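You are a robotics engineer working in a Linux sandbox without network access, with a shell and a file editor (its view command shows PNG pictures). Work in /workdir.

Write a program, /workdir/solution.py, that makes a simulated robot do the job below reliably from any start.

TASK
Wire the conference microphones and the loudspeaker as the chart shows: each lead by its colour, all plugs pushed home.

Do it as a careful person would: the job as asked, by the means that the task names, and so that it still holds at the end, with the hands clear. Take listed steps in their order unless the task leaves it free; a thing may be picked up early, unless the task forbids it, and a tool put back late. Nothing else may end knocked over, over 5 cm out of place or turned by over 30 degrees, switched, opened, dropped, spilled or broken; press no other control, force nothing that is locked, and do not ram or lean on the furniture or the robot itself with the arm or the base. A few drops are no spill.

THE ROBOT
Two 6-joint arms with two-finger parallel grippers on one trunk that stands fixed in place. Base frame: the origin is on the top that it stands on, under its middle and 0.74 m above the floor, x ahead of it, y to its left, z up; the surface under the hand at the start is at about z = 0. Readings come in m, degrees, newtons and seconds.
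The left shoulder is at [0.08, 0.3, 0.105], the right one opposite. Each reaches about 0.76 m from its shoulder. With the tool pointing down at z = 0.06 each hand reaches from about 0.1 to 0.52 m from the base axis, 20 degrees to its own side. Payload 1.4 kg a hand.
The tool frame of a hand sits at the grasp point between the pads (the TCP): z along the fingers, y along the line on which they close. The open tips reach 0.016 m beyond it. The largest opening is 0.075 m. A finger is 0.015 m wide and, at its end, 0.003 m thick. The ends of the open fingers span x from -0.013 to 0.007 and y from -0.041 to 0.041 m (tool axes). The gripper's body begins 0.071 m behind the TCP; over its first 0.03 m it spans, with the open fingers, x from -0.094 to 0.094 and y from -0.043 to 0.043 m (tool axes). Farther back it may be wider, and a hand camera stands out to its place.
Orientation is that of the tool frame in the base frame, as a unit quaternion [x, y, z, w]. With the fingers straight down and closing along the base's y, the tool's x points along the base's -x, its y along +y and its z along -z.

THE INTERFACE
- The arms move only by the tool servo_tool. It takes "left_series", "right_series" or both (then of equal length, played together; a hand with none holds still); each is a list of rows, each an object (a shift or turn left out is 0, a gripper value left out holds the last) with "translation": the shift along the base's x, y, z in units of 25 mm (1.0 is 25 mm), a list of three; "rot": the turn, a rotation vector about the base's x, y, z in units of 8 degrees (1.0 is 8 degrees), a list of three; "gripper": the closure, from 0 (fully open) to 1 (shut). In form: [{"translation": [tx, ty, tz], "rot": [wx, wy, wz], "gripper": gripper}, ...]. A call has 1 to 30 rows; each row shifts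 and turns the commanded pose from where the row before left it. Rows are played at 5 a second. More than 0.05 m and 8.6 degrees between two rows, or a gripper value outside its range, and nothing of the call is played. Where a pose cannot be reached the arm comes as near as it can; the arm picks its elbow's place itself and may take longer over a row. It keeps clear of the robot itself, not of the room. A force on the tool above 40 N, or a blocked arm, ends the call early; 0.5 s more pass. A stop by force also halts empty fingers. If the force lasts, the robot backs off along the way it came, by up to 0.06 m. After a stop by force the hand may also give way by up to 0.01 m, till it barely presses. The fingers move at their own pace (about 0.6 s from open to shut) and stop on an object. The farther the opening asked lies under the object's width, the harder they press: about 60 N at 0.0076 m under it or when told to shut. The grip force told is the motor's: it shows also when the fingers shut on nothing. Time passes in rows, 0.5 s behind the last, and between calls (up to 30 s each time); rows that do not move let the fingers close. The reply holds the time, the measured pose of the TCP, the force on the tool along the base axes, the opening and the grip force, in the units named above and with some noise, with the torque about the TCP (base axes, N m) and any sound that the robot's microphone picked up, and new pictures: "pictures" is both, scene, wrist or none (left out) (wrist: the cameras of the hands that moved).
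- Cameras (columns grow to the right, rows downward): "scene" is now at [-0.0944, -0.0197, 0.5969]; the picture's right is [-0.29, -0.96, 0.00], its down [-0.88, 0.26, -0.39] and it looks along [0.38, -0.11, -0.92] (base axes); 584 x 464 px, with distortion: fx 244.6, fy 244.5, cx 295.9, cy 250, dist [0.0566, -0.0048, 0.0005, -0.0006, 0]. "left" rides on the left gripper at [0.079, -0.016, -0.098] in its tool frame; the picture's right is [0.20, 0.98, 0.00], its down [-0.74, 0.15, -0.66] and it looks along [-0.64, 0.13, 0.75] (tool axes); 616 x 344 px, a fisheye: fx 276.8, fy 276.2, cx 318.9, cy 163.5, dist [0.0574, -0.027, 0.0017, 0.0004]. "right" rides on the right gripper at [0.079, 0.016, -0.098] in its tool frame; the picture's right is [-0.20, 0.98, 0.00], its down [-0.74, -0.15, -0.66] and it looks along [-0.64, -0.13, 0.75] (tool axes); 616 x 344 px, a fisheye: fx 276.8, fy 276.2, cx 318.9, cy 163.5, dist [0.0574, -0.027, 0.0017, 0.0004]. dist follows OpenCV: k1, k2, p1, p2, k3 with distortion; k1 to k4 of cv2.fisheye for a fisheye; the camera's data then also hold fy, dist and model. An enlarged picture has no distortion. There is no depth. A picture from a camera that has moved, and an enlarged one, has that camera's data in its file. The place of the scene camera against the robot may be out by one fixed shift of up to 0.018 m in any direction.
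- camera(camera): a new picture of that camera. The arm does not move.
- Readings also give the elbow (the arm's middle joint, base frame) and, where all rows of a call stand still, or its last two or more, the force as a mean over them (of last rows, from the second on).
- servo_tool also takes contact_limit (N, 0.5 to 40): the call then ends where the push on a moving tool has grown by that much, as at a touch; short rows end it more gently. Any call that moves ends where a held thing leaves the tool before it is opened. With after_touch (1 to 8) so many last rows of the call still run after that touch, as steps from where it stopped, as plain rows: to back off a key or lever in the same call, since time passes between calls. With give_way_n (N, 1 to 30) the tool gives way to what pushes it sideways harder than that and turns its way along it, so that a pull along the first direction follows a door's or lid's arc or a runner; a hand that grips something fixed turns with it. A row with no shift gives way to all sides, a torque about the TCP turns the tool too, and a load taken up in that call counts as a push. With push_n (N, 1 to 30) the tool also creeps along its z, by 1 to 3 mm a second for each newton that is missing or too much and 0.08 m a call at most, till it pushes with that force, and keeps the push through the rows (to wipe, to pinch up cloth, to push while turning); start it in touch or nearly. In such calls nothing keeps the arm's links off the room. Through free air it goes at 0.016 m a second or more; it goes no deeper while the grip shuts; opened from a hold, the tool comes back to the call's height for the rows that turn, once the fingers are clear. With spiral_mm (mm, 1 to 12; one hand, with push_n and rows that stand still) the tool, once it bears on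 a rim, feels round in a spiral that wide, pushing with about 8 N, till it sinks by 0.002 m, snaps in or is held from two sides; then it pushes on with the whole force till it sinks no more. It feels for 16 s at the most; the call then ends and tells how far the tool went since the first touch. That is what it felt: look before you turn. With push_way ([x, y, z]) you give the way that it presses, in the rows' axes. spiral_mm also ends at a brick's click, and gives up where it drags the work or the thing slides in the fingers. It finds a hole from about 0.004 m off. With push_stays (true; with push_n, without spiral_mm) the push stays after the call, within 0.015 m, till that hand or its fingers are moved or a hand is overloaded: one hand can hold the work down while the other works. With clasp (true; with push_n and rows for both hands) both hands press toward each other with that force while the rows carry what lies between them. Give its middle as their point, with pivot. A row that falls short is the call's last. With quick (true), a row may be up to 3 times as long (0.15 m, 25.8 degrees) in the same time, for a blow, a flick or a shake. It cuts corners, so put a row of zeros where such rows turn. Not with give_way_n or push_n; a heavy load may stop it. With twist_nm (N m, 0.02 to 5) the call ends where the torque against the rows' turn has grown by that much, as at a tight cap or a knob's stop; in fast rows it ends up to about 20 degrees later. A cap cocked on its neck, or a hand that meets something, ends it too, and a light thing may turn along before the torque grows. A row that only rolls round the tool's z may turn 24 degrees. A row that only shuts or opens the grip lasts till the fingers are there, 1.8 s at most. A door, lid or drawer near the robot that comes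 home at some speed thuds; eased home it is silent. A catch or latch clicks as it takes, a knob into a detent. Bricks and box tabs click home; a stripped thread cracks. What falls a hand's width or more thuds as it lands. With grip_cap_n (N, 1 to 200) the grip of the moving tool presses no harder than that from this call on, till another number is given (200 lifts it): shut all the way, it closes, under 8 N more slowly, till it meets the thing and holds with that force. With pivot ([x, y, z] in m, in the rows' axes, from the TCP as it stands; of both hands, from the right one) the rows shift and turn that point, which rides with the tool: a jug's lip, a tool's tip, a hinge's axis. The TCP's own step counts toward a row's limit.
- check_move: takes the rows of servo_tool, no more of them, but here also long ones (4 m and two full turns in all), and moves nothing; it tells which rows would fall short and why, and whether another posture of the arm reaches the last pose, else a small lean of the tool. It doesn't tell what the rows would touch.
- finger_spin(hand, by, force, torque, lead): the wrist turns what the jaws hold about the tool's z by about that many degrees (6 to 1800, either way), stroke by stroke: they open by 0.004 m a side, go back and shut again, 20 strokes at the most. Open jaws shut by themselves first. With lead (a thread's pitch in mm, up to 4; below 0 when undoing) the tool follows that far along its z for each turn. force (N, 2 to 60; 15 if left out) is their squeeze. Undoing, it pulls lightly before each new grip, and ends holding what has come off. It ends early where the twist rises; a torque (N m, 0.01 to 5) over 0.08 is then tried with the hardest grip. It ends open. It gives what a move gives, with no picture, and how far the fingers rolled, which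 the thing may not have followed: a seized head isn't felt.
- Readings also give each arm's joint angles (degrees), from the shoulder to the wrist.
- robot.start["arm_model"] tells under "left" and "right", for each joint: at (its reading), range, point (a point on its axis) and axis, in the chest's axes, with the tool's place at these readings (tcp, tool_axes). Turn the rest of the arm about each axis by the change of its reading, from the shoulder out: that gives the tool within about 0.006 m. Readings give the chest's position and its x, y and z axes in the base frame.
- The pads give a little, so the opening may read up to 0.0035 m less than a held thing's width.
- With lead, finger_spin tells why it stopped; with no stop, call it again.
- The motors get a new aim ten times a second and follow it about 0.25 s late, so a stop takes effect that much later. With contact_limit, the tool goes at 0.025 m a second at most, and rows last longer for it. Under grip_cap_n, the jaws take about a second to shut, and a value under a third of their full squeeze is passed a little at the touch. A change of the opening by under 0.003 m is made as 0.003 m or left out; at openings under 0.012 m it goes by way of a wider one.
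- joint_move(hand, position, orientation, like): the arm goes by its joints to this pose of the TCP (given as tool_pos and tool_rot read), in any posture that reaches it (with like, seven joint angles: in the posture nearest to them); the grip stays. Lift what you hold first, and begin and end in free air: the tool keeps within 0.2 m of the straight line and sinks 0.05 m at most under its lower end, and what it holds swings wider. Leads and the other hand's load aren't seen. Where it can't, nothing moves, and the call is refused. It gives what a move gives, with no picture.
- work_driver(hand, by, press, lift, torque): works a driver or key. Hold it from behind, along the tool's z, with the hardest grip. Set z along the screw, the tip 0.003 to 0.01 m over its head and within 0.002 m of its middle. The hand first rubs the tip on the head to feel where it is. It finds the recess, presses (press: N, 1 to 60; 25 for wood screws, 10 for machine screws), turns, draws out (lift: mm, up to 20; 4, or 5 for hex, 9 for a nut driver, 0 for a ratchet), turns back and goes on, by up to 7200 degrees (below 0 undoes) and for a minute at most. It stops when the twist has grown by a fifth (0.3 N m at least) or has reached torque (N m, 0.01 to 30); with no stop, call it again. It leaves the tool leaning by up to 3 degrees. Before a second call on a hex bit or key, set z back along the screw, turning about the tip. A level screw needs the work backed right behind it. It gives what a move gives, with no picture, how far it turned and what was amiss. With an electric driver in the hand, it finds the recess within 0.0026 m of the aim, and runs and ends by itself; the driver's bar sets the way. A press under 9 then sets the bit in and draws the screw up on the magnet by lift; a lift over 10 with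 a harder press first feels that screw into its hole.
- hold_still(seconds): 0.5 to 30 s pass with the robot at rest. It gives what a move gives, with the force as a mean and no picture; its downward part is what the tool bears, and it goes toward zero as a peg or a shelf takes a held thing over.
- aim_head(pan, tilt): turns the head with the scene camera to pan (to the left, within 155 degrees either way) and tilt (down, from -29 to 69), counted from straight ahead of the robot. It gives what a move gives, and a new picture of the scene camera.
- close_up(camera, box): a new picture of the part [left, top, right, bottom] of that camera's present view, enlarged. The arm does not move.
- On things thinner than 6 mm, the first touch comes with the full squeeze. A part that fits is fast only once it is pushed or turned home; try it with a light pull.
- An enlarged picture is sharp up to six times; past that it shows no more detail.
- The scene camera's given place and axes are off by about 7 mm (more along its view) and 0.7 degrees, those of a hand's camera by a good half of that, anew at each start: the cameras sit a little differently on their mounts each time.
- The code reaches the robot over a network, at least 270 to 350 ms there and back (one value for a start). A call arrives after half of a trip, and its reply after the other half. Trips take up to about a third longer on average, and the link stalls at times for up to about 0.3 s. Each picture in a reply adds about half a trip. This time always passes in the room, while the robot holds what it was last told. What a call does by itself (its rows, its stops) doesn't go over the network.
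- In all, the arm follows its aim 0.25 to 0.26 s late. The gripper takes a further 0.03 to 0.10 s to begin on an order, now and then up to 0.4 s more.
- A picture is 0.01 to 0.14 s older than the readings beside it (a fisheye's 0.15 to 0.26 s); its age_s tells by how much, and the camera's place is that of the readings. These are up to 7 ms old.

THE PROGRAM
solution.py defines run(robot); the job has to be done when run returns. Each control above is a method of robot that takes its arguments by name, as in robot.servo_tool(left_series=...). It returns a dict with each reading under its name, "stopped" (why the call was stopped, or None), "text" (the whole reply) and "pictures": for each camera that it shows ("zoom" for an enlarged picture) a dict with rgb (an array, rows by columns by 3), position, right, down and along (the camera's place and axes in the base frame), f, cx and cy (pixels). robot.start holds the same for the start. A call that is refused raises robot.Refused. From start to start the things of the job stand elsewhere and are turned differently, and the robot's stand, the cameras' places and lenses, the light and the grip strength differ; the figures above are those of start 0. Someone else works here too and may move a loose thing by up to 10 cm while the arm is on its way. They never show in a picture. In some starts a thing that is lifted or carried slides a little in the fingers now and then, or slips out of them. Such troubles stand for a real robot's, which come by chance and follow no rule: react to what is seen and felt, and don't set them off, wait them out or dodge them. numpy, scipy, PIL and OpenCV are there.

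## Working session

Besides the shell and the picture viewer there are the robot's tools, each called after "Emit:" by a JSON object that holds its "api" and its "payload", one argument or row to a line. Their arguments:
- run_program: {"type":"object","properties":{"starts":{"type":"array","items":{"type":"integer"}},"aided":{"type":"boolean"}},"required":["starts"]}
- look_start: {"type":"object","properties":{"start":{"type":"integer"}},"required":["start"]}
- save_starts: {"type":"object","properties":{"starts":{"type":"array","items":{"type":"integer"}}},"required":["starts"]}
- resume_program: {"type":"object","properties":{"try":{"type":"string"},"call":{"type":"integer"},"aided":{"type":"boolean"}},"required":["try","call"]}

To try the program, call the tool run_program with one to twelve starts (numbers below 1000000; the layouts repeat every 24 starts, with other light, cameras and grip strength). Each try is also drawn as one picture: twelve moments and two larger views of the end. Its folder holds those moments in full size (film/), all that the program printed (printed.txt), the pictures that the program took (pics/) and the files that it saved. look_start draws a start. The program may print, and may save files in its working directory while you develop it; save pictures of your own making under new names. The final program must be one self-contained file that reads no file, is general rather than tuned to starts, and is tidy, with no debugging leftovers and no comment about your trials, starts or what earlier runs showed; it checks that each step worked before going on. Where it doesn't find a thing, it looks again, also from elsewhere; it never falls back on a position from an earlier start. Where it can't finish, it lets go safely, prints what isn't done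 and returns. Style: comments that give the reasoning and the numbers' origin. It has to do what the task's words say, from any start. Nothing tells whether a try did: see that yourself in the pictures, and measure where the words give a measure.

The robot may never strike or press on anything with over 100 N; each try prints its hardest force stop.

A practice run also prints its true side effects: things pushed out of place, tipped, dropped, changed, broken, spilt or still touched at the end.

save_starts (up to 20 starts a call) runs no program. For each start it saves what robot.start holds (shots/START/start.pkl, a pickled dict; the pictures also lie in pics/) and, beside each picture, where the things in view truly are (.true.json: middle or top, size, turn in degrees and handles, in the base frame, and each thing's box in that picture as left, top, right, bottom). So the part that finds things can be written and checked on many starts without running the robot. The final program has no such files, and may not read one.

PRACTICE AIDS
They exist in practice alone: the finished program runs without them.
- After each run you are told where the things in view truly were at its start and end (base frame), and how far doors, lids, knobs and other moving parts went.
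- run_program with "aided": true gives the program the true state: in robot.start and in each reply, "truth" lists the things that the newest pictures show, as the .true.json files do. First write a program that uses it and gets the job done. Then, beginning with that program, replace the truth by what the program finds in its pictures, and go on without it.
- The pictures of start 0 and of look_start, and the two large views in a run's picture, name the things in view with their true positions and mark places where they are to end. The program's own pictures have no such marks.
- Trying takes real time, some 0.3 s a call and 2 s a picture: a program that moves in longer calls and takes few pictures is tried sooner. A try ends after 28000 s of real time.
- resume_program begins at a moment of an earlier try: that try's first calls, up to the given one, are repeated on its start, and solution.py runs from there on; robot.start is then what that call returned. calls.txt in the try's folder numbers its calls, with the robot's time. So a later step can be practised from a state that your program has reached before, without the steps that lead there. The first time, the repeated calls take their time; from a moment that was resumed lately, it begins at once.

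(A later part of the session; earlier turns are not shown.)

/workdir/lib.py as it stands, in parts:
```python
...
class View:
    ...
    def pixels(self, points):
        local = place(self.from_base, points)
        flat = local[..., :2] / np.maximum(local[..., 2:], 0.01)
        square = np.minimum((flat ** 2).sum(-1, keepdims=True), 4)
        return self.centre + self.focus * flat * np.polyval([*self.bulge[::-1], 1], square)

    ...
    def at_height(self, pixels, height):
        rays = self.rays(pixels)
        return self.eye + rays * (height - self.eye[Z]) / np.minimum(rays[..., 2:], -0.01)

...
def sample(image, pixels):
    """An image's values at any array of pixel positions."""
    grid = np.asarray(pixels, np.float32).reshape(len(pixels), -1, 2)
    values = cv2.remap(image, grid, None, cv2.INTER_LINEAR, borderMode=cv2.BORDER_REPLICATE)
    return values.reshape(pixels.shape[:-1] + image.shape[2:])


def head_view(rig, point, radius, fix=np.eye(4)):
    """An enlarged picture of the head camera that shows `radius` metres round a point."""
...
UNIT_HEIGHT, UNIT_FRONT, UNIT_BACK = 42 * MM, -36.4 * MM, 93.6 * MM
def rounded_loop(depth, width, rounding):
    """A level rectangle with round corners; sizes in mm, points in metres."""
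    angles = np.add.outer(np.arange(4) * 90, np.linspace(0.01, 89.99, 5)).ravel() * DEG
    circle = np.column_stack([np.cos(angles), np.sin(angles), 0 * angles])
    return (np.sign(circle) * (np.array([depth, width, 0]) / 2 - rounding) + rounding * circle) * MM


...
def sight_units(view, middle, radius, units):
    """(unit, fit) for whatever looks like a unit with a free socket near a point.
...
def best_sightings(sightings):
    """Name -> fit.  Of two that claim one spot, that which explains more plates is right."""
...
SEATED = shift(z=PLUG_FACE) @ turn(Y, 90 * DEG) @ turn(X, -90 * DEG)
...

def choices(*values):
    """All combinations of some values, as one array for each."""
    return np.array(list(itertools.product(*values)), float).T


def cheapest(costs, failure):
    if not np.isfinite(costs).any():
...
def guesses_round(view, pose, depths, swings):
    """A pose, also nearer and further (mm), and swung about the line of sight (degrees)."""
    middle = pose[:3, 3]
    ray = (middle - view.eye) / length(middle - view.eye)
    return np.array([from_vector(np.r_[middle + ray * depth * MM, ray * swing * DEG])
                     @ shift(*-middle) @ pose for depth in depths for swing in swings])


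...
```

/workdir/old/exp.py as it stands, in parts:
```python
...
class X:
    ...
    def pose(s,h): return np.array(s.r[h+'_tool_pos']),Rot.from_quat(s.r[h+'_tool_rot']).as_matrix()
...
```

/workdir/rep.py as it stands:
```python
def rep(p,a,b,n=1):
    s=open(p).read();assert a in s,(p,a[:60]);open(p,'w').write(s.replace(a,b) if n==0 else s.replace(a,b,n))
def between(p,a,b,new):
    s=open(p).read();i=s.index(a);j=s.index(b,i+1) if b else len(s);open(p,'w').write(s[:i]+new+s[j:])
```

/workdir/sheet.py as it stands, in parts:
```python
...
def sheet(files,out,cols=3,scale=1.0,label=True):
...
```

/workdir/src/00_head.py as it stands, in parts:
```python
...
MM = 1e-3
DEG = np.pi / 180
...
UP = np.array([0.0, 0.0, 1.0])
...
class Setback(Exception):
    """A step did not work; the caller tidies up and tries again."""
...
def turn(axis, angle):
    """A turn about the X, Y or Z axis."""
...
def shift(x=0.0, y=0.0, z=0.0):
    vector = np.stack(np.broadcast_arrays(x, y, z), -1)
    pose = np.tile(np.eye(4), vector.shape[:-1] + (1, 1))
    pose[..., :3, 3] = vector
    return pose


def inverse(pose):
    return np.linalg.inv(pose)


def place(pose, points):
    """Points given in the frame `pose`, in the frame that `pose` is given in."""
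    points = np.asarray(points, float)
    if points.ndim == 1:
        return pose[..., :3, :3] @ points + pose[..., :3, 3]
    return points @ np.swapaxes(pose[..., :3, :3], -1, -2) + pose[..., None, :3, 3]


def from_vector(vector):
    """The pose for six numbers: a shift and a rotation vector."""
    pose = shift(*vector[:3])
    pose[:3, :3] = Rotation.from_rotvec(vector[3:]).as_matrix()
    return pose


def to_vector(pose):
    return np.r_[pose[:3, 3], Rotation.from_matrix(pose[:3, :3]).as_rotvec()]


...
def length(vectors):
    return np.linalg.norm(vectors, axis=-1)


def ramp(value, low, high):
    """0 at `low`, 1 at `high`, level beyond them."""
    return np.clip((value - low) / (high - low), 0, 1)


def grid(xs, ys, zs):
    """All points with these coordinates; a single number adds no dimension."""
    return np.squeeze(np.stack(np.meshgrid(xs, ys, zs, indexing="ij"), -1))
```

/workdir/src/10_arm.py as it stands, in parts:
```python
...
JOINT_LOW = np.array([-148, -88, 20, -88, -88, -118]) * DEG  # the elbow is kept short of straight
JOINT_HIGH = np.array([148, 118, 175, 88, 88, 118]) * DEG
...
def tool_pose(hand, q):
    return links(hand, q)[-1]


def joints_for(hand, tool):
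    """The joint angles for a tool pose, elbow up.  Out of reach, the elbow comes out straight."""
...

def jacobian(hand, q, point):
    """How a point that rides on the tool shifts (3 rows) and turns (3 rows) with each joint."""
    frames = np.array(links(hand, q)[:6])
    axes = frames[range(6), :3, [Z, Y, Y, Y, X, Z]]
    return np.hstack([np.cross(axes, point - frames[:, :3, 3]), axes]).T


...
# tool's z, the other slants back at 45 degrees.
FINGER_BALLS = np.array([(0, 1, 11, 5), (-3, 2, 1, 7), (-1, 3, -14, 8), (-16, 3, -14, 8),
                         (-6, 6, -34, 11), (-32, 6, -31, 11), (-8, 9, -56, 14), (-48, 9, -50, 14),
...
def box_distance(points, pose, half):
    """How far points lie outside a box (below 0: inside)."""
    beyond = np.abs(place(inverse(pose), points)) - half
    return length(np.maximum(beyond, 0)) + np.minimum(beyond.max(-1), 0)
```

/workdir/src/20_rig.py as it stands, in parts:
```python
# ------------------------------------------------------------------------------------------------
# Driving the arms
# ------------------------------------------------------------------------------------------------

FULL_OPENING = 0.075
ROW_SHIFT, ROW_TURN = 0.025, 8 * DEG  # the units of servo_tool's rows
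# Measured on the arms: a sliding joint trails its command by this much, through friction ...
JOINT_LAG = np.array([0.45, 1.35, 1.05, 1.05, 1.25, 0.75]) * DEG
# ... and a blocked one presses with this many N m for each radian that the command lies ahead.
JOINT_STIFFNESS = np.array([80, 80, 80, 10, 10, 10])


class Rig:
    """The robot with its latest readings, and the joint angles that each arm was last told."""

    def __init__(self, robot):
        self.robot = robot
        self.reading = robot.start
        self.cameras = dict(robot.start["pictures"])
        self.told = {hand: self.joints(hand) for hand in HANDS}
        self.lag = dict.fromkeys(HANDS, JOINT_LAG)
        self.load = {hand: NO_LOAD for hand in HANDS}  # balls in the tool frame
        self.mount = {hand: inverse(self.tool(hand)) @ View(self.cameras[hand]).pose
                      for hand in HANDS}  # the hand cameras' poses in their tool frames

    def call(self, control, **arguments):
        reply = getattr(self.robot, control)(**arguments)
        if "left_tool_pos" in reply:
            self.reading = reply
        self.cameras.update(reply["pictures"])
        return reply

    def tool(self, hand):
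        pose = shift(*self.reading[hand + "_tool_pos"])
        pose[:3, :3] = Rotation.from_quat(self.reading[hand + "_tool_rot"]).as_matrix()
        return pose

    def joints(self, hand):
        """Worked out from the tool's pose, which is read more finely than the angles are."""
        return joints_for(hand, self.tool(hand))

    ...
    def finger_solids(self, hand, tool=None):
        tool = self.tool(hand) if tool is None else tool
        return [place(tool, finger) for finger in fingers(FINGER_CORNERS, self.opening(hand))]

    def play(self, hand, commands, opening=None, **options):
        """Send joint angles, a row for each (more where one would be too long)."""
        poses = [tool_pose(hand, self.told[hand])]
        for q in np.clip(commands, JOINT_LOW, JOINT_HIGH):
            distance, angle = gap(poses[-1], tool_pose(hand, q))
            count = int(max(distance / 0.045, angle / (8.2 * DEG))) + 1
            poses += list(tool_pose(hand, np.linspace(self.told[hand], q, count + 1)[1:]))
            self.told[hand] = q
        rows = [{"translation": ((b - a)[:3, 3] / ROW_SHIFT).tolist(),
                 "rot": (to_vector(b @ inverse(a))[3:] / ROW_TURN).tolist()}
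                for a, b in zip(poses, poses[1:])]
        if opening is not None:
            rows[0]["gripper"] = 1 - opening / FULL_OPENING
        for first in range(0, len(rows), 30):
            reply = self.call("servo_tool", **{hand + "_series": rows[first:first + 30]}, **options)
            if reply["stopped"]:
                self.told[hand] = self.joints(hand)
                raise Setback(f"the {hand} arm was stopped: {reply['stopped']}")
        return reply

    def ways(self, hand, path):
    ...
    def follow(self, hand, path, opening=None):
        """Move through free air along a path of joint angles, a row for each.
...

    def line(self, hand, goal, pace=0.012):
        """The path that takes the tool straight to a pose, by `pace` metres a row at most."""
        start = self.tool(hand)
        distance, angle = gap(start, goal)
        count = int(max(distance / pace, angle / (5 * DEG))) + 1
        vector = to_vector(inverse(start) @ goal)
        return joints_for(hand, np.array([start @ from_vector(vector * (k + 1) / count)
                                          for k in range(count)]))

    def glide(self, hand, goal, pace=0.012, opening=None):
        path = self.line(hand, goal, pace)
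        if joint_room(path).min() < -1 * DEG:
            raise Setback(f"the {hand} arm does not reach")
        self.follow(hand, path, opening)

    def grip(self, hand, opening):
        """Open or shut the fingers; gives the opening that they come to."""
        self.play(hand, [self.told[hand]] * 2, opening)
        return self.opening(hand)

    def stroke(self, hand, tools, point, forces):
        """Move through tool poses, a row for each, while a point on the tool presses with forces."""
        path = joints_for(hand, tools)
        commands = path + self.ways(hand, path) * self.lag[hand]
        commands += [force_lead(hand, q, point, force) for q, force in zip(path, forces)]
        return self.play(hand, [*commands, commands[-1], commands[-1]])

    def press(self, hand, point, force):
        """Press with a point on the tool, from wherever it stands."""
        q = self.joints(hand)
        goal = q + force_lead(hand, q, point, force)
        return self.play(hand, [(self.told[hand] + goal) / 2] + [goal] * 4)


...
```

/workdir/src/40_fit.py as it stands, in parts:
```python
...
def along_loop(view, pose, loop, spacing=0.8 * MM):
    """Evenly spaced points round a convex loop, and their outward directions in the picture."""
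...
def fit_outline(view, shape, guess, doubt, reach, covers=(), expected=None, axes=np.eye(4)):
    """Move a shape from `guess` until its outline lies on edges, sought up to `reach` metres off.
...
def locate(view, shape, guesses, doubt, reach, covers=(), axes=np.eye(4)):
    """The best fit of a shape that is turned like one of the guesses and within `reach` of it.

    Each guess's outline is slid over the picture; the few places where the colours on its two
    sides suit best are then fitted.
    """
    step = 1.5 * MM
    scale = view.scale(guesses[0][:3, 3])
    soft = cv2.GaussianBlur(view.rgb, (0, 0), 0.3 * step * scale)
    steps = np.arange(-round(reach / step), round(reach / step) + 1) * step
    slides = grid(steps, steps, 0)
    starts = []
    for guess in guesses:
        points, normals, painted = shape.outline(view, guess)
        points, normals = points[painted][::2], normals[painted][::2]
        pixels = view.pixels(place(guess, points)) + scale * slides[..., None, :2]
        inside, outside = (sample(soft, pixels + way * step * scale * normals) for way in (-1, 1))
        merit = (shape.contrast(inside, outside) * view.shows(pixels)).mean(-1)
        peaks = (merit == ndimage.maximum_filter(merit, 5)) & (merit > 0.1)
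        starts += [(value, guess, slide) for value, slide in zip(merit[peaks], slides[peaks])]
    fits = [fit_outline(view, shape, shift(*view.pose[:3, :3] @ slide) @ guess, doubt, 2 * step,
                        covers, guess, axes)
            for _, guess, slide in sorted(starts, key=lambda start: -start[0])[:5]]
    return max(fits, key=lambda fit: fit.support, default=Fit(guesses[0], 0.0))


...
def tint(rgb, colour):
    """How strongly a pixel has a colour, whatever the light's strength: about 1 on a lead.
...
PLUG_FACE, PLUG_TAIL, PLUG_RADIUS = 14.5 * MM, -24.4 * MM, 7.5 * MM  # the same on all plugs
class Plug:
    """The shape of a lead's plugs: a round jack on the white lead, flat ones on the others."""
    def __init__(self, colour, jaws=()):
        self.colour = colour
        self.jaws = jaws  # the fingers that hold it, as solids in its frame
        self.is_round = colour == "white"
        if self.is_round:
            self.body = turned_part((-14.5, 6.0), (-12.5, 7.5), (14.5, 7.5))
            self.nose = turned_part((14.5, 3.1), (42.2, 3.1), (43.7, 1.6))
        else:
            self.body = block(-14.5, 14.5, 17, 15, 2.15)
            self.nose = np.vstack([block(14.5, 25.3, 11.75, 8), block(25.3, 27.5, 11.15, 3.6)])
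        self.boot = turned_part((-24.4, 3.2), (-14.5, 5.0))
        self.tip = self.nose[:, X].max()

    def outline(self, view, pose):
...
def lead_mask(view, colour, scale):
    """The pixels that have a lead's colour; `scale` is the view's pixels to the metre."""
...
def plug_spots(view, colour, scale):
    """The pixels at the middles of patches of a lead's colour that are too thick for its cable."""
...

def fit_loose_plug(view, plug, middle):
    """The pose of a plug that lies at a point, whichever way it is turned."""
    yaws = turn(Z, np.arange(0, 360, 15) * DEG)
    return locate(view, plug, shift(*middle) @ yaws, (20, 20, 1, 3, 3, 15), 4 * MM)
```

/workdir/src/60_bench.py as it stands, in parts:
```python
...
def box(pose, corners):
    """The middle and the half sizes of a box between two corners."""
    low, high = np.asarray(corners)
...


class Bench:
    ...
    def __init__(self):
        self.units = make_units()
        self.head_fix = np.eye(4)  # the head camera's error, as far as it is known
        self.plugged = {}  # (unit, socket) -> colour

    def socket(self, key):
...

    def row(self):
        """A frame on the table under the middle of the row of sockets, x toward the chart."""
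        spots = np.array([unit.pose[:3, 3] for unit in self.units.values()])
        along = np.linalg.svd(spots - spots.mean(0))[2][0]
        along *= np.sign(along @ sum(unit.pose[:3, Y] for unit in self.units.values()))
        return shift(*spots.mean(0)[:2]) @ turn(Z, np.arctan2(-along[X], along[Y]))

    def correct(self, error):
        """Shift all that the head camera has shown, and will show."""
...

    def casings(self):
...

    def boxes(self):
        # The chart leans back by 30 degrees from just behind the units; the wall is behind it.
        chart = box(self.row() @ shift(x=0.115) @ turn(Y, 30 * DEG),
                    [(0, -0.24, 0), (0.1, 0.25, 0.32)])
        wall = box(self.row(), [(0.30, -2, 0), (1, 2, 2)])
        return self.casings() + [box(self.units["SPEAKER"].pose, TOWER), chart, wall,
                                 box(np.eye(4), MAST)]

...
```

View /workdir/v/a.png

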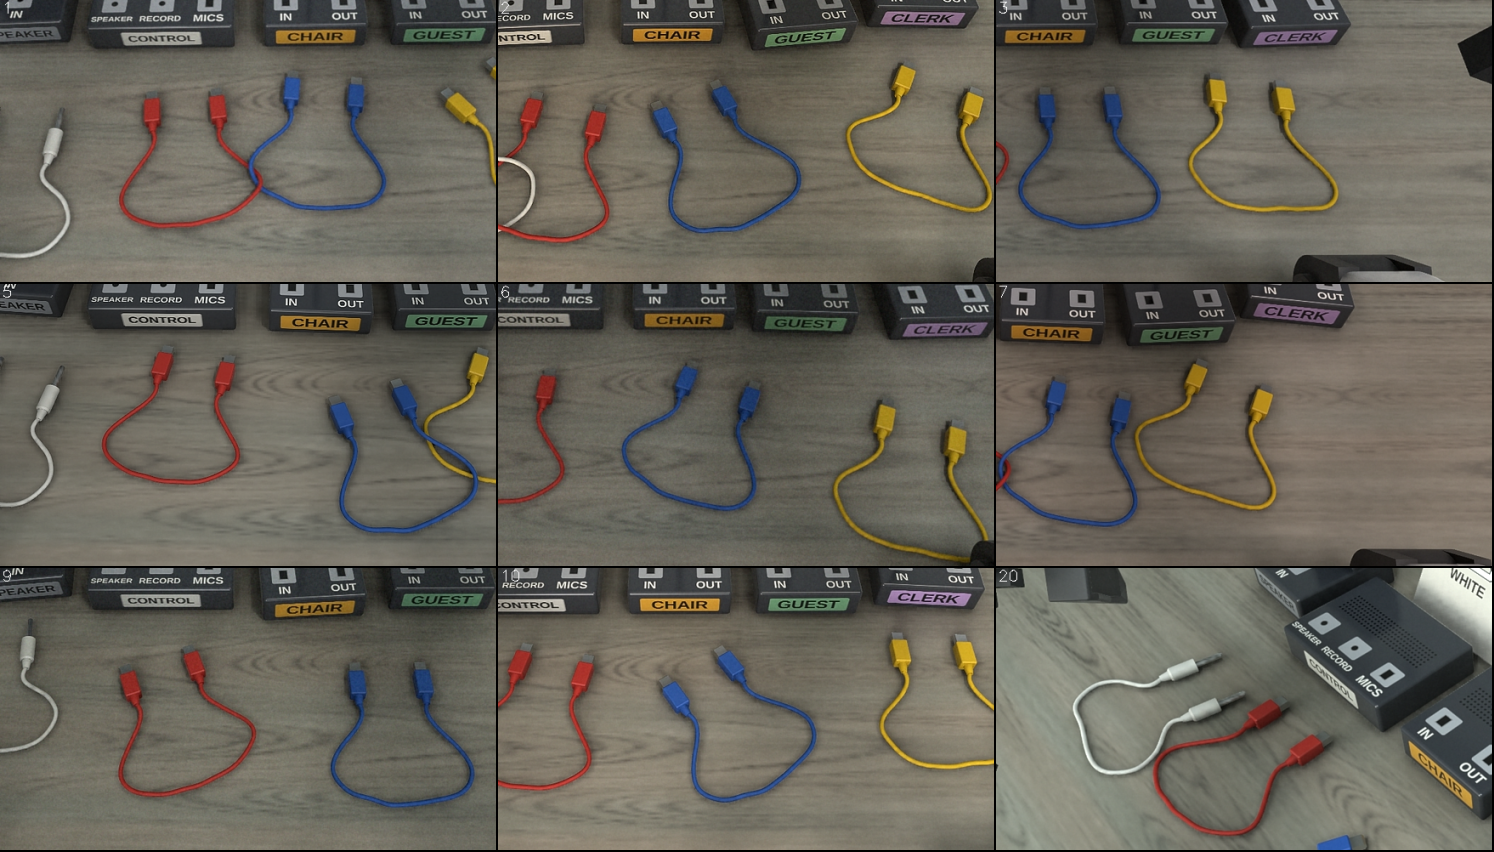

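```bash
cd /workdir && for s in 6 23; do echo == $s; sed -n '/pass_to/,$p' runs/026_start$s/notes.txt | grep -vE "CHECKPOINT|tip" | cut -c1-110 | tr -s ' ' | head -48; done; grep -hE "take (left|right) nose" runs/026*/notes.txt
```

```text
== 6
[37] pass_to right nose t=64
[40] fit 0.74 [ 15.5 -18.7 26. 4.6 3.5 2.2]
[42] fit 0.72 [ 0.8 -1.6 -1.1 0.6 -0.2 0.2]
[44] fit 0.82 [ 0.7 0.2 -1. -1.1 0.4 -0.1]
[45] take right nose 10.5 [ 1. -0.5 33.8] pitch 90
[45] let_go left t=80
[47] pass_to left body t=84
[51] fit 0.93 [-19.3 -23. -13.4 -4.6 -0.6 2.2]
[53] fit 0.91 [ 0.6 1.9 -2.4 -0.9 -0.8 0.3]
[55] fit 0.80 [-0.4 0.4 -1.1 0.7 0.4 1.1]
[57] fit 0.81 [-0. 0.1 -0.6 0.1 0.1 -0.1]
[59] fit 0.81 [-0.5 0.1 -0.3 0. 0.1 -0. ]
[60] take left body 14.0 [-1.8 -0.1 9.9] pitch -48
[60] let_go right t=112
[63] plug_in left ('CHAIR', 'OUT') t=120
[65] fit 0.89 [-1.7 -1.3 -0. -0. 0. -1.9]
[65] fit 0.93 [21.4 16. -4.6 2.4 -0.1 0.5]
[65] SETBACK the left arm does not reach
[66] recover ('CHAIR', 'OUT') t=126
[66] lay_down left t=126
[68] let_go left t=138
[72] CONNECT ('CHAIR', 'OUT') t=151
[73] loose [(array([332.9, 30.2, 7.6]), 102, 0), (array([340.9, -39.2, 7.5]), 45, 1)]
[73] pick right t=151
[75] fit 0.90 [16.4 11.2 10.2 -2.1 1. -6.7]
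[77] fit 0.92 [-2.3 3. -1.4 2.9 0.6 0.7]
[79] fit 0.90 [-1.4 -1.3 -0.7 -0. -0.1 -0.3]
[81] fit 0.81 [-1.4 0.4 -0.7 0.1 -0.4 0.1]
[83] fit 0.76 [-0.7 -0.5 0.7 0.2 -0.2 0. ]
[85] fit 0.77 [-0.1 -0. 0.2 0. -0.1 0.1]
[87] fit 0.78 [ 0.1 -0.2 0. -0.1 0.1 -0.2]
[88] take right body 16.0 [-3.6 -0.5 10.3] pitch -160
[89] pass_to left nose t=177
[92] fit 0.41 [-18.3 -15.1 -19. 2.3 1.5 -0.4]
[92] SETBACK the left camera does not show the blue plug
[93] recover ('CHAIR', 'OUT') t=184
[93] let_go left t=184
[95] lay_down right t=192
[97] let_go right t=199
== 23
[34] pass_to right nose t=54
[37] fit 0.44 [-19.4 25.3 -29. -25. -1.5 -3.1]
[37] SETBACK the right camera does not show the red plug
[38] recover ('CHAIR', 'IN') t=66
[38] let_go right t=66
[40] lay_down left t=77
[42] let_go left t=84
[45] CONNECT ('CHAIR', 'IN') t=91
[46] loose [(array([433.1, 275.5, 7.4]), -32, 2), (array([379. , 202.5, 7.4]), -41, 0)]
[46] pick left t=91
[48] fit 0.98 [ 0.2 -13.1 -1.7 0.1 -1.2 -1.1]
[50] fit 0.90 [-0.2 0.1 0.8 0.1 0.5 0.2]
[52] fit 0.84 [ 0.1 -0.3 0.2 -0.1 0.2 -0. ]
[53] take left body 15.9 [-1.2 0.4 13.7] pitch -160
[54] pass_to right nose t=107
[57] fit 0.81 [ 6.7 -0.8 43.1 2.1 7.1 -0.2]
[59] fit 0.83 [-1.4 -1.6 -0.9 0.4 -0.1 0.2]
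[61] fit 0.82 [-0.6 -0.1 0.3 0.2 -0.2 -0. ]
[63] fit 0.81 [ 0.4 0.6 -0.6 -0. 0. -0.1]
[65] fit 0.85 [ 0.1 -0.1 -1.8 -0.5 0.1 -0.2]
[67] fit 0.80 [ 0.6 -0.3 -0.2 0. 0.2 -0.1]
[68] take right nose 10.5 [-0.5 1.1 35. ] pitch 90
[68] let_go left t=134
[70] pass_to left body t=138
[74] fit 0.96 [ -5.6 -39.2 13.7 0.2 2.7 5.7]
[76] fit 0.96 [ 1. -0.6 -1.3 -0.1 -0.2 1.2]
[78] fit 0.98 [ 0.2 -0.8 -0.9 -0.1 -0.3 0.2]
[80] fit 0.88 [-0.8 -0.3 -1. -0.4 0. -0.2]
[82] fit 0.82 [-0.9 -0.3 -0.7 -4.7 -1.1 0.8]
[83] take left body 14.1 [ 0.1 -0.2 9.5] pitch -47
[83] let_go right t=164
[86] plug_in left ('CHAIR', 'IN') t=177
[88] fit 0.80 [-0.1 0.3 0.1 0. 0. -2.3]
[88] fit 0.94 [ 17.9 -13.9 -12.1 0.7 -0.1 -0.3]
[91] fit 0.76 [-0.1 0.1 0.2 0. 0. -2.4]
[91] fit 0.87 [ 2.6 0.1 0.8 -0.4 -0.3 0. ]
[93] fit 0.78 [-0.2 0.4 0.2 0. 0. -2.3]
[93] fit 0.86 [ 0.4 -1.3 -0.3 0.1 0.1 -0.1]
[95] fit 0.77 [-0.2 0.4 0.2 0. 0. -2.6]
[95] fit 0.85 [-0.2 -0.1 -0.3 -0. 0.1 -0.1]
[97] fit 0.77 [-0.2 0.5 0.2 0. 0. -1.9]
[97] fit 0.85 [-0.5 1.1 -0.4 -0.1 0.1 0.1]
[98] press 10 [1.82, -1.33, 5.7] None
[99] press 15 [2.26, -1.36, 10.8] None
[100] EXTRA stopped in row 5 (left hand): the arm was blocked; the commanded pose is now the measured one {'st
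[100] SETBACK the left arm was stopped: stopped in row 5 (left hand): the arm was blocked; the commanded pose 
[101] recover ('CHAIR', 'IN') t=211
[101] lay_down left t=211
[51] take right nose 10.6 [-0.1  0.2 35.9] pitch 90
[45] take left nose 10.5 [ 1.7 -0.8 34.9] pitch 90
[41] take left nose 10.2 [ 0.5 -0.2 35.8] pitch 90
[68] take right nose 10.5 [-0.5  1.1 35. ] pitch 90
[45] take left nose 10.4 [-1.1  1.4 34. ] pitch 90
[49] take right nose 10.2 [-0.9 -0.1 35. ] pitch 90
[113] take right nose 10.2 [ 1.   1.2 34.7] pitch 90
[45] take right nose 10.5 [ 1.  -0.5 33.8] pitch 90
[39] take left nose 10.4 [ 0.3  1.3 34.9] pitch 90
[45] take right nose 10.4 [-0.3 -1.9 35.1] pitch 90
```

```bash
cd /workdir && cp -r src src_v1 && grep -h "heard" runs/026*/notes.txt | grep EXTRA | cut -c1-160 | sed 's/^[^ ]* //' | sort | uniq -c | head -5; python3 - <<'E'
from rep import *
p='src/10_arm.py'
rep(p,'''def jacobian(''','''def nearest_joints(hand, tool):
    """Joint angles for a tool pose; near the end of a joint's range the tool may have to lean."""
    low, high = JOINT_LOW + 2 * DEG, JOINT_HIGH - 2 * DEG
    result = least_squares(lambda q: to_vector(inverse(tool) @ tool_pose(hand, q))
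                           / np.repeat([3 * MM, 15 * DEG], 3),
                           np.clip(joints_for(hand, tool), low, high), bounds=(low, high))
    if length(result.fun) > 1:
        raise Setback(f"the {hand} arm does not reach")
    return result.x


def jacobian(''')
between(p,'FINGER_BALLS =','FINGER_CORNERS','''FINGER_BALLS = np.array([(3, 1.5, 14, 2), (-4, 1.5, 14, 2), (2, 2.5, 7, 3), (-9, 2.5, 7, 3),
                         (1, 4, -3, 4.5), (-17, 4, -3, 4.5), (0, 5, -16, 6), (-14, 5, -16, 6),
                         (-28, 5, -16, 6), (-4, 6, -34, 10), (-38, 6, -32, 10), (-8, 9, -56, 14),
                         (-48, 9, -50, 14), (-66, 10, -66, 14)]) * MM
''')
p='src/20_rig.py'
rep(p,'''        self.lag = dict''','''        self.snaps = 0  # how many have been heard
        self.lag = dict''')
rep(p,'''        self.cameras.update(reply["pictures"])
''','''        self.cameras.update(reply["pictures"])
        self.snaps += any(sound in str(reply.get("heard")) for sound in ("snap", "click"))
''')
between(p,'    def line(','    def grip(','''    def glide(self, hand, goal, pace=0.012, opening=None):
        """Take the tool straight to a pose, by `pace` metres a row at most."""
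        start = self.tool(hand)
        vector = to_vector(inverse(start) @ tool_pose(hand, nearest_joints(hand, goal)))
        count = int(max(length(vector[:3]) / pace, length(vector[3:]) / (5 * DEG))) + 1
        tools = np.array([start @ from_vector(vector * (k + 1) / count) for k in range(count)])
        self.follow(hand, np.clip(joints_for(hand, tools), JOINT_LOW, JOINT_HIGH), opening)

''')
rep(p,"return self.play(hand, [*commands, commands[-1], commands[-1]])","self.play(hand, [*commands, commands[-1], commands[-1]])")
rep(p,"return self.play(hand, [(self.told[hand] + goal) / 2] + [goal] * 4)","self.play(hand, [(self.told[hand] + goal) / 2, goal, goal])")
rep(p,'''                raise Setback(f"the {hand} arm was stopped: {reply['stopped']}")
        return reply
''','''                raise Setback(reply["stopped"])
''')
rep(p,'''        reply = getattr(self.robot, control)(**arguments)
''','''        try:
            reply = getattr(self.robot, control)(**arguments)
        except self.robot.Refused as refusal:
            raise Setback(f"{control} was refused: {refusal}") from refusal
''')
p='src/00_head.py'
rep(p,'def grid(','''def choices(*values):
    """All combinations of some values, as one array for each."""
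    return np.array(list(itertools.product(*values)), float).T


def grid(''')
p='src/40_fit.py'
rep(p,'''        self.tip = self.nose[:, X].max()
''','''        self.corners = np.vstack([self.body, self.boot, self.nose])
        self.tip = self.nose[:, X].max()

    def turns(self, yaws, dips, rolls):
        """All combinations of some angles (degrees); a round plug looks the same at any roll."""
        yaw, dip, roll = choices(yaws, dips, [0] if self.is_round else rolls) * DEG
        return turn(Z, yaw) @ turn(Y, dip) @ turn(X, roll)
''')
rep(p,'''[:5]]
''','''[:tries]]
''')
rep(p,'''    fits = [fit_outline(view, shape, shift(*view''','''    tries = 5 + len(guesses) // 20
    fits = [fit_outline(view, shape, shift(*view''')
rep(p,'''# ------------------------------------------------------------------------------------------------
# The plugs.''','''def guesses_round(view, pose, depths, swings=(0,)):
    """A pose, also nearer and further (mm), and swung about the line of sight (degrees)."""
    middle = pose[:3, 3]
    ray = (middle - view.eye) / length(middle - view.eye)
    return np.array([from_vector(np.r_[middle + ray * depth * MM, ray * swing * DEG])
                     @ shift(*-middle) @ pose for depth in depths for swing in swings])


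# ------------------------------------------------------------------------------------------------
# The plugs.''')
between(p,'def fit_loose_plug',None,'''def fit_loose_plug(view, plug, pixel, level):
    """The pose of a plug that is seen at a pixel and rests on a level.

    Mostly it lies flat.  A cable that rises from it lifts its tail, and a twisted one rolls it.
    """
    def best_fit(dips, rolls, doubt):
        poses = plug.turns(range(0, 360, 15), dips, rolls)
        heights = level - place(poses, plug.corners)[..., Z].min(1)
        poses[:, :3, 3] = view.at_height(pixel, heights[:, None])
        return locate(view, plug, poses, doubt, 4.5 * MM)

    flat = best_fit([0], [0], (20, 20, 1, 3, 3, 15))
    if not 0.3 < flat.support < 0.88:
        return flat
    return clearly_better(flat, best_fit((5, 25, 50, 80), (0, -30, 30), (20, 20, 1, 10, 10, 15)))


def clearly_better(likely, other):
    """Of two fits the likely one, unless the other is better by more than chance makes it."""
    return other if other.support > likely.support + 0.07 else likely


def seek_plug(view, plug, guess, covers, reach, enough):
    """A plug's pose close to a guess; the search widens until the support is `enough`."""
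    doubt = (20, 20, 20, 5, 5, 5)
    guesses = guesses_round(view, guess, (0, -18, 18), (0, -10, 10))
    fit = locate(view, plug, guesses if reach > 0.02 else guesses[:1], doubt, reach, covers)
    if fit.support < 0.5:
        guesses = guesses_round(view, guess, range(-40, 41, 20), (0, -15, 15))
        fit = clearly_better(fit, locate(view, plug, guesses, doubt, 1.7 * reach, covers))
    if fit.support < enough:
        turns = plug.turns((0, -20, 20), range(-40, 41, 20), (0, -30, 30))
        guesses = (guesses_round(view, fit.pose, (0, -18, 18))[:, None] @ turns).reshape(-1, 4, 4)
        fit = clearly_better(fit, locate(view, plug, guesses, (20, 20, 20, 15, 15, 15), 0.009, covers))
    return fit
''')
open('src/55_chart.py','w').write('''# ------------------------------------------------------------------------------------------------
# The chart.  It draws the row of units at half size, as dark boxes, and each lead as a line that
# hangs from one socket to another.  Its frame sits in the middle of the boxes, z up the sheet.
# ------------------------------------------------------------------------------------------------

COLOURS = ("white", "red", "blue", "yellow")
CHART_SCALE, CHART_GAP, CHART_BOX_HEIGHT = 0.51, 16.5 * MM, 104 * MM  # measured in its picture
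CHART_FOOT = shift(x=0.115) @ turn(Y, 30 * DEG)  # it leans back from just behind the row


class Chart:
    def __init__(self, units):
        """`units` stand in this order from left to right."""
        self.units = units
        edges = np.cumsum([0] + [CHART_SCALE * unit.width + CHART_GAP for unit in units])
        self.middles = (edges[-1] - edges[:-1] - edges[1:]) / 2

    def outline(self, view, pose):
        pieces = []
        for unit, middle in zip(self.units, self.middles):
            loop = rounded_loop(CHART_BOX_HEIGHT / MM, CHART_SCALE * unit.width / MM, 4)
            points, normals = along_loop(view, pose, place(shift(y=middle) @ turn(Y, 90 * DEG), loop),
                                         6 * MM)
            pieces.append((points, normals, np.full(len(points), True)))
        return tuple(np.concatenate(piece) for piece in zip(*pieces))

    @staticmethod
    def contrast(inside, outside):
        return ramp(np.log((outside.sum(-1) + 9) / (inside.sum(-1) + 9)), 0.1, 0.5)

    def read(self, view, guess):
        """(unit, socket) -> colour: for each colour, the two sockets with most of it under them."""
        guesses = guesses_round(view, guess, (0, -25, 25), np.arange(-6, 7, 1.5))
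        fit = locate(view, self, guesses, (40, 40, 40, 6, 6, 6), 0.06)
        fit = fit_outline(view, self, fit.pose, (40, 40, 40, 6, 6, 6), 6 * MM)
        if fit.support < 0.5:
            raise Setback("the chart is not in sight")
        keys, strips = [], []
        for unit, middle in zip(self.units, self.middles):
            for name, (y, _) in unit.sockets.items():
                # The strip is wide enough to show a line's corner where a gooseneck hides its leg.
                strip = grid(0, np.arange(-17, 18), np.arange(-110, -30)) * MM
                strip += [0, middle + CHART_SCALE * y, 0]
                keys.append((unit.name, name))
                strips.append(sample(view.rgb, view.pixels(place(fit.pose, strip))))
        light = np.sum(strips, -1)
        lighter = light > 1.1 * np.median(light[..., :50], (1, 2), keepdims=True)  # than the sheet
        wiring = {}
        for colour in COLOURS:
            drawn = (tint(np.array(strips), colour) > 0.5) & (lighter | (colour != "white"))
            areas = drawn.sum((1, 2))
            wiring.update({keys[k]: colour for k in np.argsort(-areas)[:2] if areas[k] > 30})
        if len(wiring) < 2 * len(COLOURS):
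            raise Setback("the chart's lines cannot be told apart")
        return wiring
''')
p='src/60_bench.py'
between(p,'        # The chart leans back','        wall =','''        chart = box(self.row() @ CHART_FOOT, [(0, -0.24, 0), (0.1, 0.25, 0.32)])
''')
open('src/80_sight.py','w').write('''# ------------------------------------------------------------------------------------------------
# What the head camera finds on the table
# ------------------------------------------------------------------------------------------------

TILE = 0.22  # the radius of a view with about a pixel to the millimetre
TILES = grid((0.46, 0.22, 0.7), (0, -0.28, 0.28, -0.56, 0.56), 0.02).reshape(-1, 3)


class Lookout:
    def __init__(self, rig, bench):
        self.rig, self.bench = rig, bench
        self.pan = None

    def view(self, middle, radius):
        """Turns the head only for what lies far to a side, where the lens is least true."""
        pan = 30 * round(np.arctan2(middle[Y], middle[X] + 0.3) / (75 * DEG))
        if pan != self.pan:
            self.rig.call("aim_head", pan=pan, tilt=50)
            self.pan = pan
        return head_view(self.rig, middle, radius, self.bench.head_fix)

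    def find_units(self):
        """Search the table for all units.  Their known height shows the camera's error in that."""
        units, sightings = self.bench.units, []
        for middle in TILES:
            view = self.view(middle, TILE)
            sightings += sight_units(view, middle, 0.3, units.values())
            fits = best_sightings(sightings)
            if sum(fit.support > 0.75 for fit in fits.values()) == len(units):
                break
        if len(fits) < len(units):
            raise Setback(f"not in sight: {', '.join(set(units) - set(fits))}")
        height = np.median([fit.pose[Z, 3] for fit in fits.values()])
        for name, fit in fits.items():
            units[name].pose = at_level(view, fit.pose, height)
        self.bench.correct(UP * (UNIT_HEIGHT - height))
        self.bench.mark_row()

    def read_chart(self):
        row = self.bench.row
        units = sorted(self.bench.units.values(), key=lambda unit: -unit.pose[:3, 3] @ row[:3, Y])
        guess = row @ CHART_FOOT @ shift(z=0.2)
        return Chart(units).read(self.view(guess[:3, 3], TILE), guess)

    def review(self, unit):
        """Follow a unit that has been moved, and strike off plugs that are no longer in it."""
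        bench = self.bench
        plugs = {key: Plug(colour) for key, colour in bench.plugged.items() if key[0] == unit.name}
        middle = unit.pose[:3, 3]
        view = self.view(middle, TILE)
        fit = locate(view, unit, unit.pose @ turn(Z, np.array([0, -6, 6]) * DEG),
                     (30, 30, 5, 0.01, 0.01, 8), 0.02,
                     [place(bench.socket(key) @ SEATED, plug.body) for key, plug in plugs.items()])
        if fit.support < 0.65:
            sightings = sight_units(view, middle, TILE, bench.units.values())
            fit = clearly_better(fit, best_sightings(sightings).get(unit.name, fit))
        if fit.support < 0.5:  # something hides it; the hand's camera will have to find it
            return
        unit.pose = at_level(view, fit.pose, UNIT_HEIGHT)
        for key, plug in plugs.items():
            seated = bench.socket(key) @ SEATED
            if fit_outline(view, plug, seated, (2, 2, 2, 1, 1, 1), 3 * MM).support < 0.3:
                del bench.plugged[key]

    def loose_plugs(self, plug, near, count):
        """The poses of up to `count` plugs that lie about, sought first `near` a point."""
        fits = []
        for middle in [near, *TILES[np.argsort(length(TILES - near))[:7]]]:
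            view = self.view(middle, TILE)
            for pixel in plug_spots(view, plug.colour, view.scale(middle)):
                fits += [fit_loose_plug(view, plug, pixel, level)
                         for level in self.levels(view, pixel)]
            found = []
            for fit in sorted(fits, key=lambda fit: -fit.support):
                pixel = view.pixels(fit.pose[:3, 3])
                if fit.support > 0.58 and all(length(view.pixels(other.pose[:3, 3]) - pixel)
                                              > 0.012 * view.scale(middle) for other in found):
                    found.append(fit)
            if sum(fit.support > 0.7 for fit in found) >= count:
                break
        return [fit.pose for fit in found[:count]]

    def levels(self, view, pixel):
        """What a loose plug that is seen at a pixel may rest on: the table, or a unit's top."""
        bench = self.bench
        for level in (0, UNIT_HEIGHT):
            spot = view.at_height(pixel, level + PLUG_RADIUS)
            sight = np.linspace(spot, (spot + view.eye) / 2, 100)
            borne = level == 0 or min(box_distance(spot, *each) for each in bench.casings()) < 0.012
            in_sight = min(box_distance(sight, *each).min() for each in bench.boxes()) > -0.012
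            if borne and in_sight and all(
                    length(sight - place(bench.socket(key), SEATED[:3, 3])).min() > 0.015
                    for key in bench.plugged):
                yield level

    def crosses_another(self, colour, near):
        """Whether a lead touches one of the others that still lie on the table."""
        view = self.view(near, TILE)
        scale = view.scale(near)
        own = ndimage.binary_dilation(lead_mask(view, colour, scale), iterations=round(3 * MM * scale))
        rows, columns = np.indices(own.shape)
        spots = view.at_height(np.dstack([columns, rows]), 0)
        own &= place(inverse(self.bench.row), spots)[..., X] < UNIT_FRONT - 0.03  # not the labels
        return any(np.sum(own & lead_mask(view, other, scale)) > 3 for other in COLOURS
                   if other != colour and other not in self.bench.plugged.values())


def at_level(view, pose, height):
    """A pose, slid along the line of sight to a height."""
    middle = pose[:3, 3]
    return shift(*view.at_height(view.pixels(middle), height) - middle) @ pose
''')
p='src/60_bench.py'
rep(p,'''        self.plugged = {}''','''        self.row = None  # a frame on the table under the middle of the units, x toward the chart
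        self.plugged = {}''')
rep(p,'''    def row(self):
        """A frame on the table under the middle of the row of sockets, x toward the chart."""
''','''    def mark_row(self):
''')
rep(p,"        return shift(*spots.mean(0)[:2]) @","        self.row = shift(*spots.mean(0)[:2]) @")
rep(p,"self.row()","self.row",0)
E
```

```text
      1 EXTRA None {'heard': 'pop'}
      5 EXTRA None {'heard': 'snap'}
      1 EXTRA stopped in row 5 (right hand): the arm was blocked; the commanded pose is now the measured one {'heard': 'snap', 'stopped in row 5 (right hand)': 'th
```

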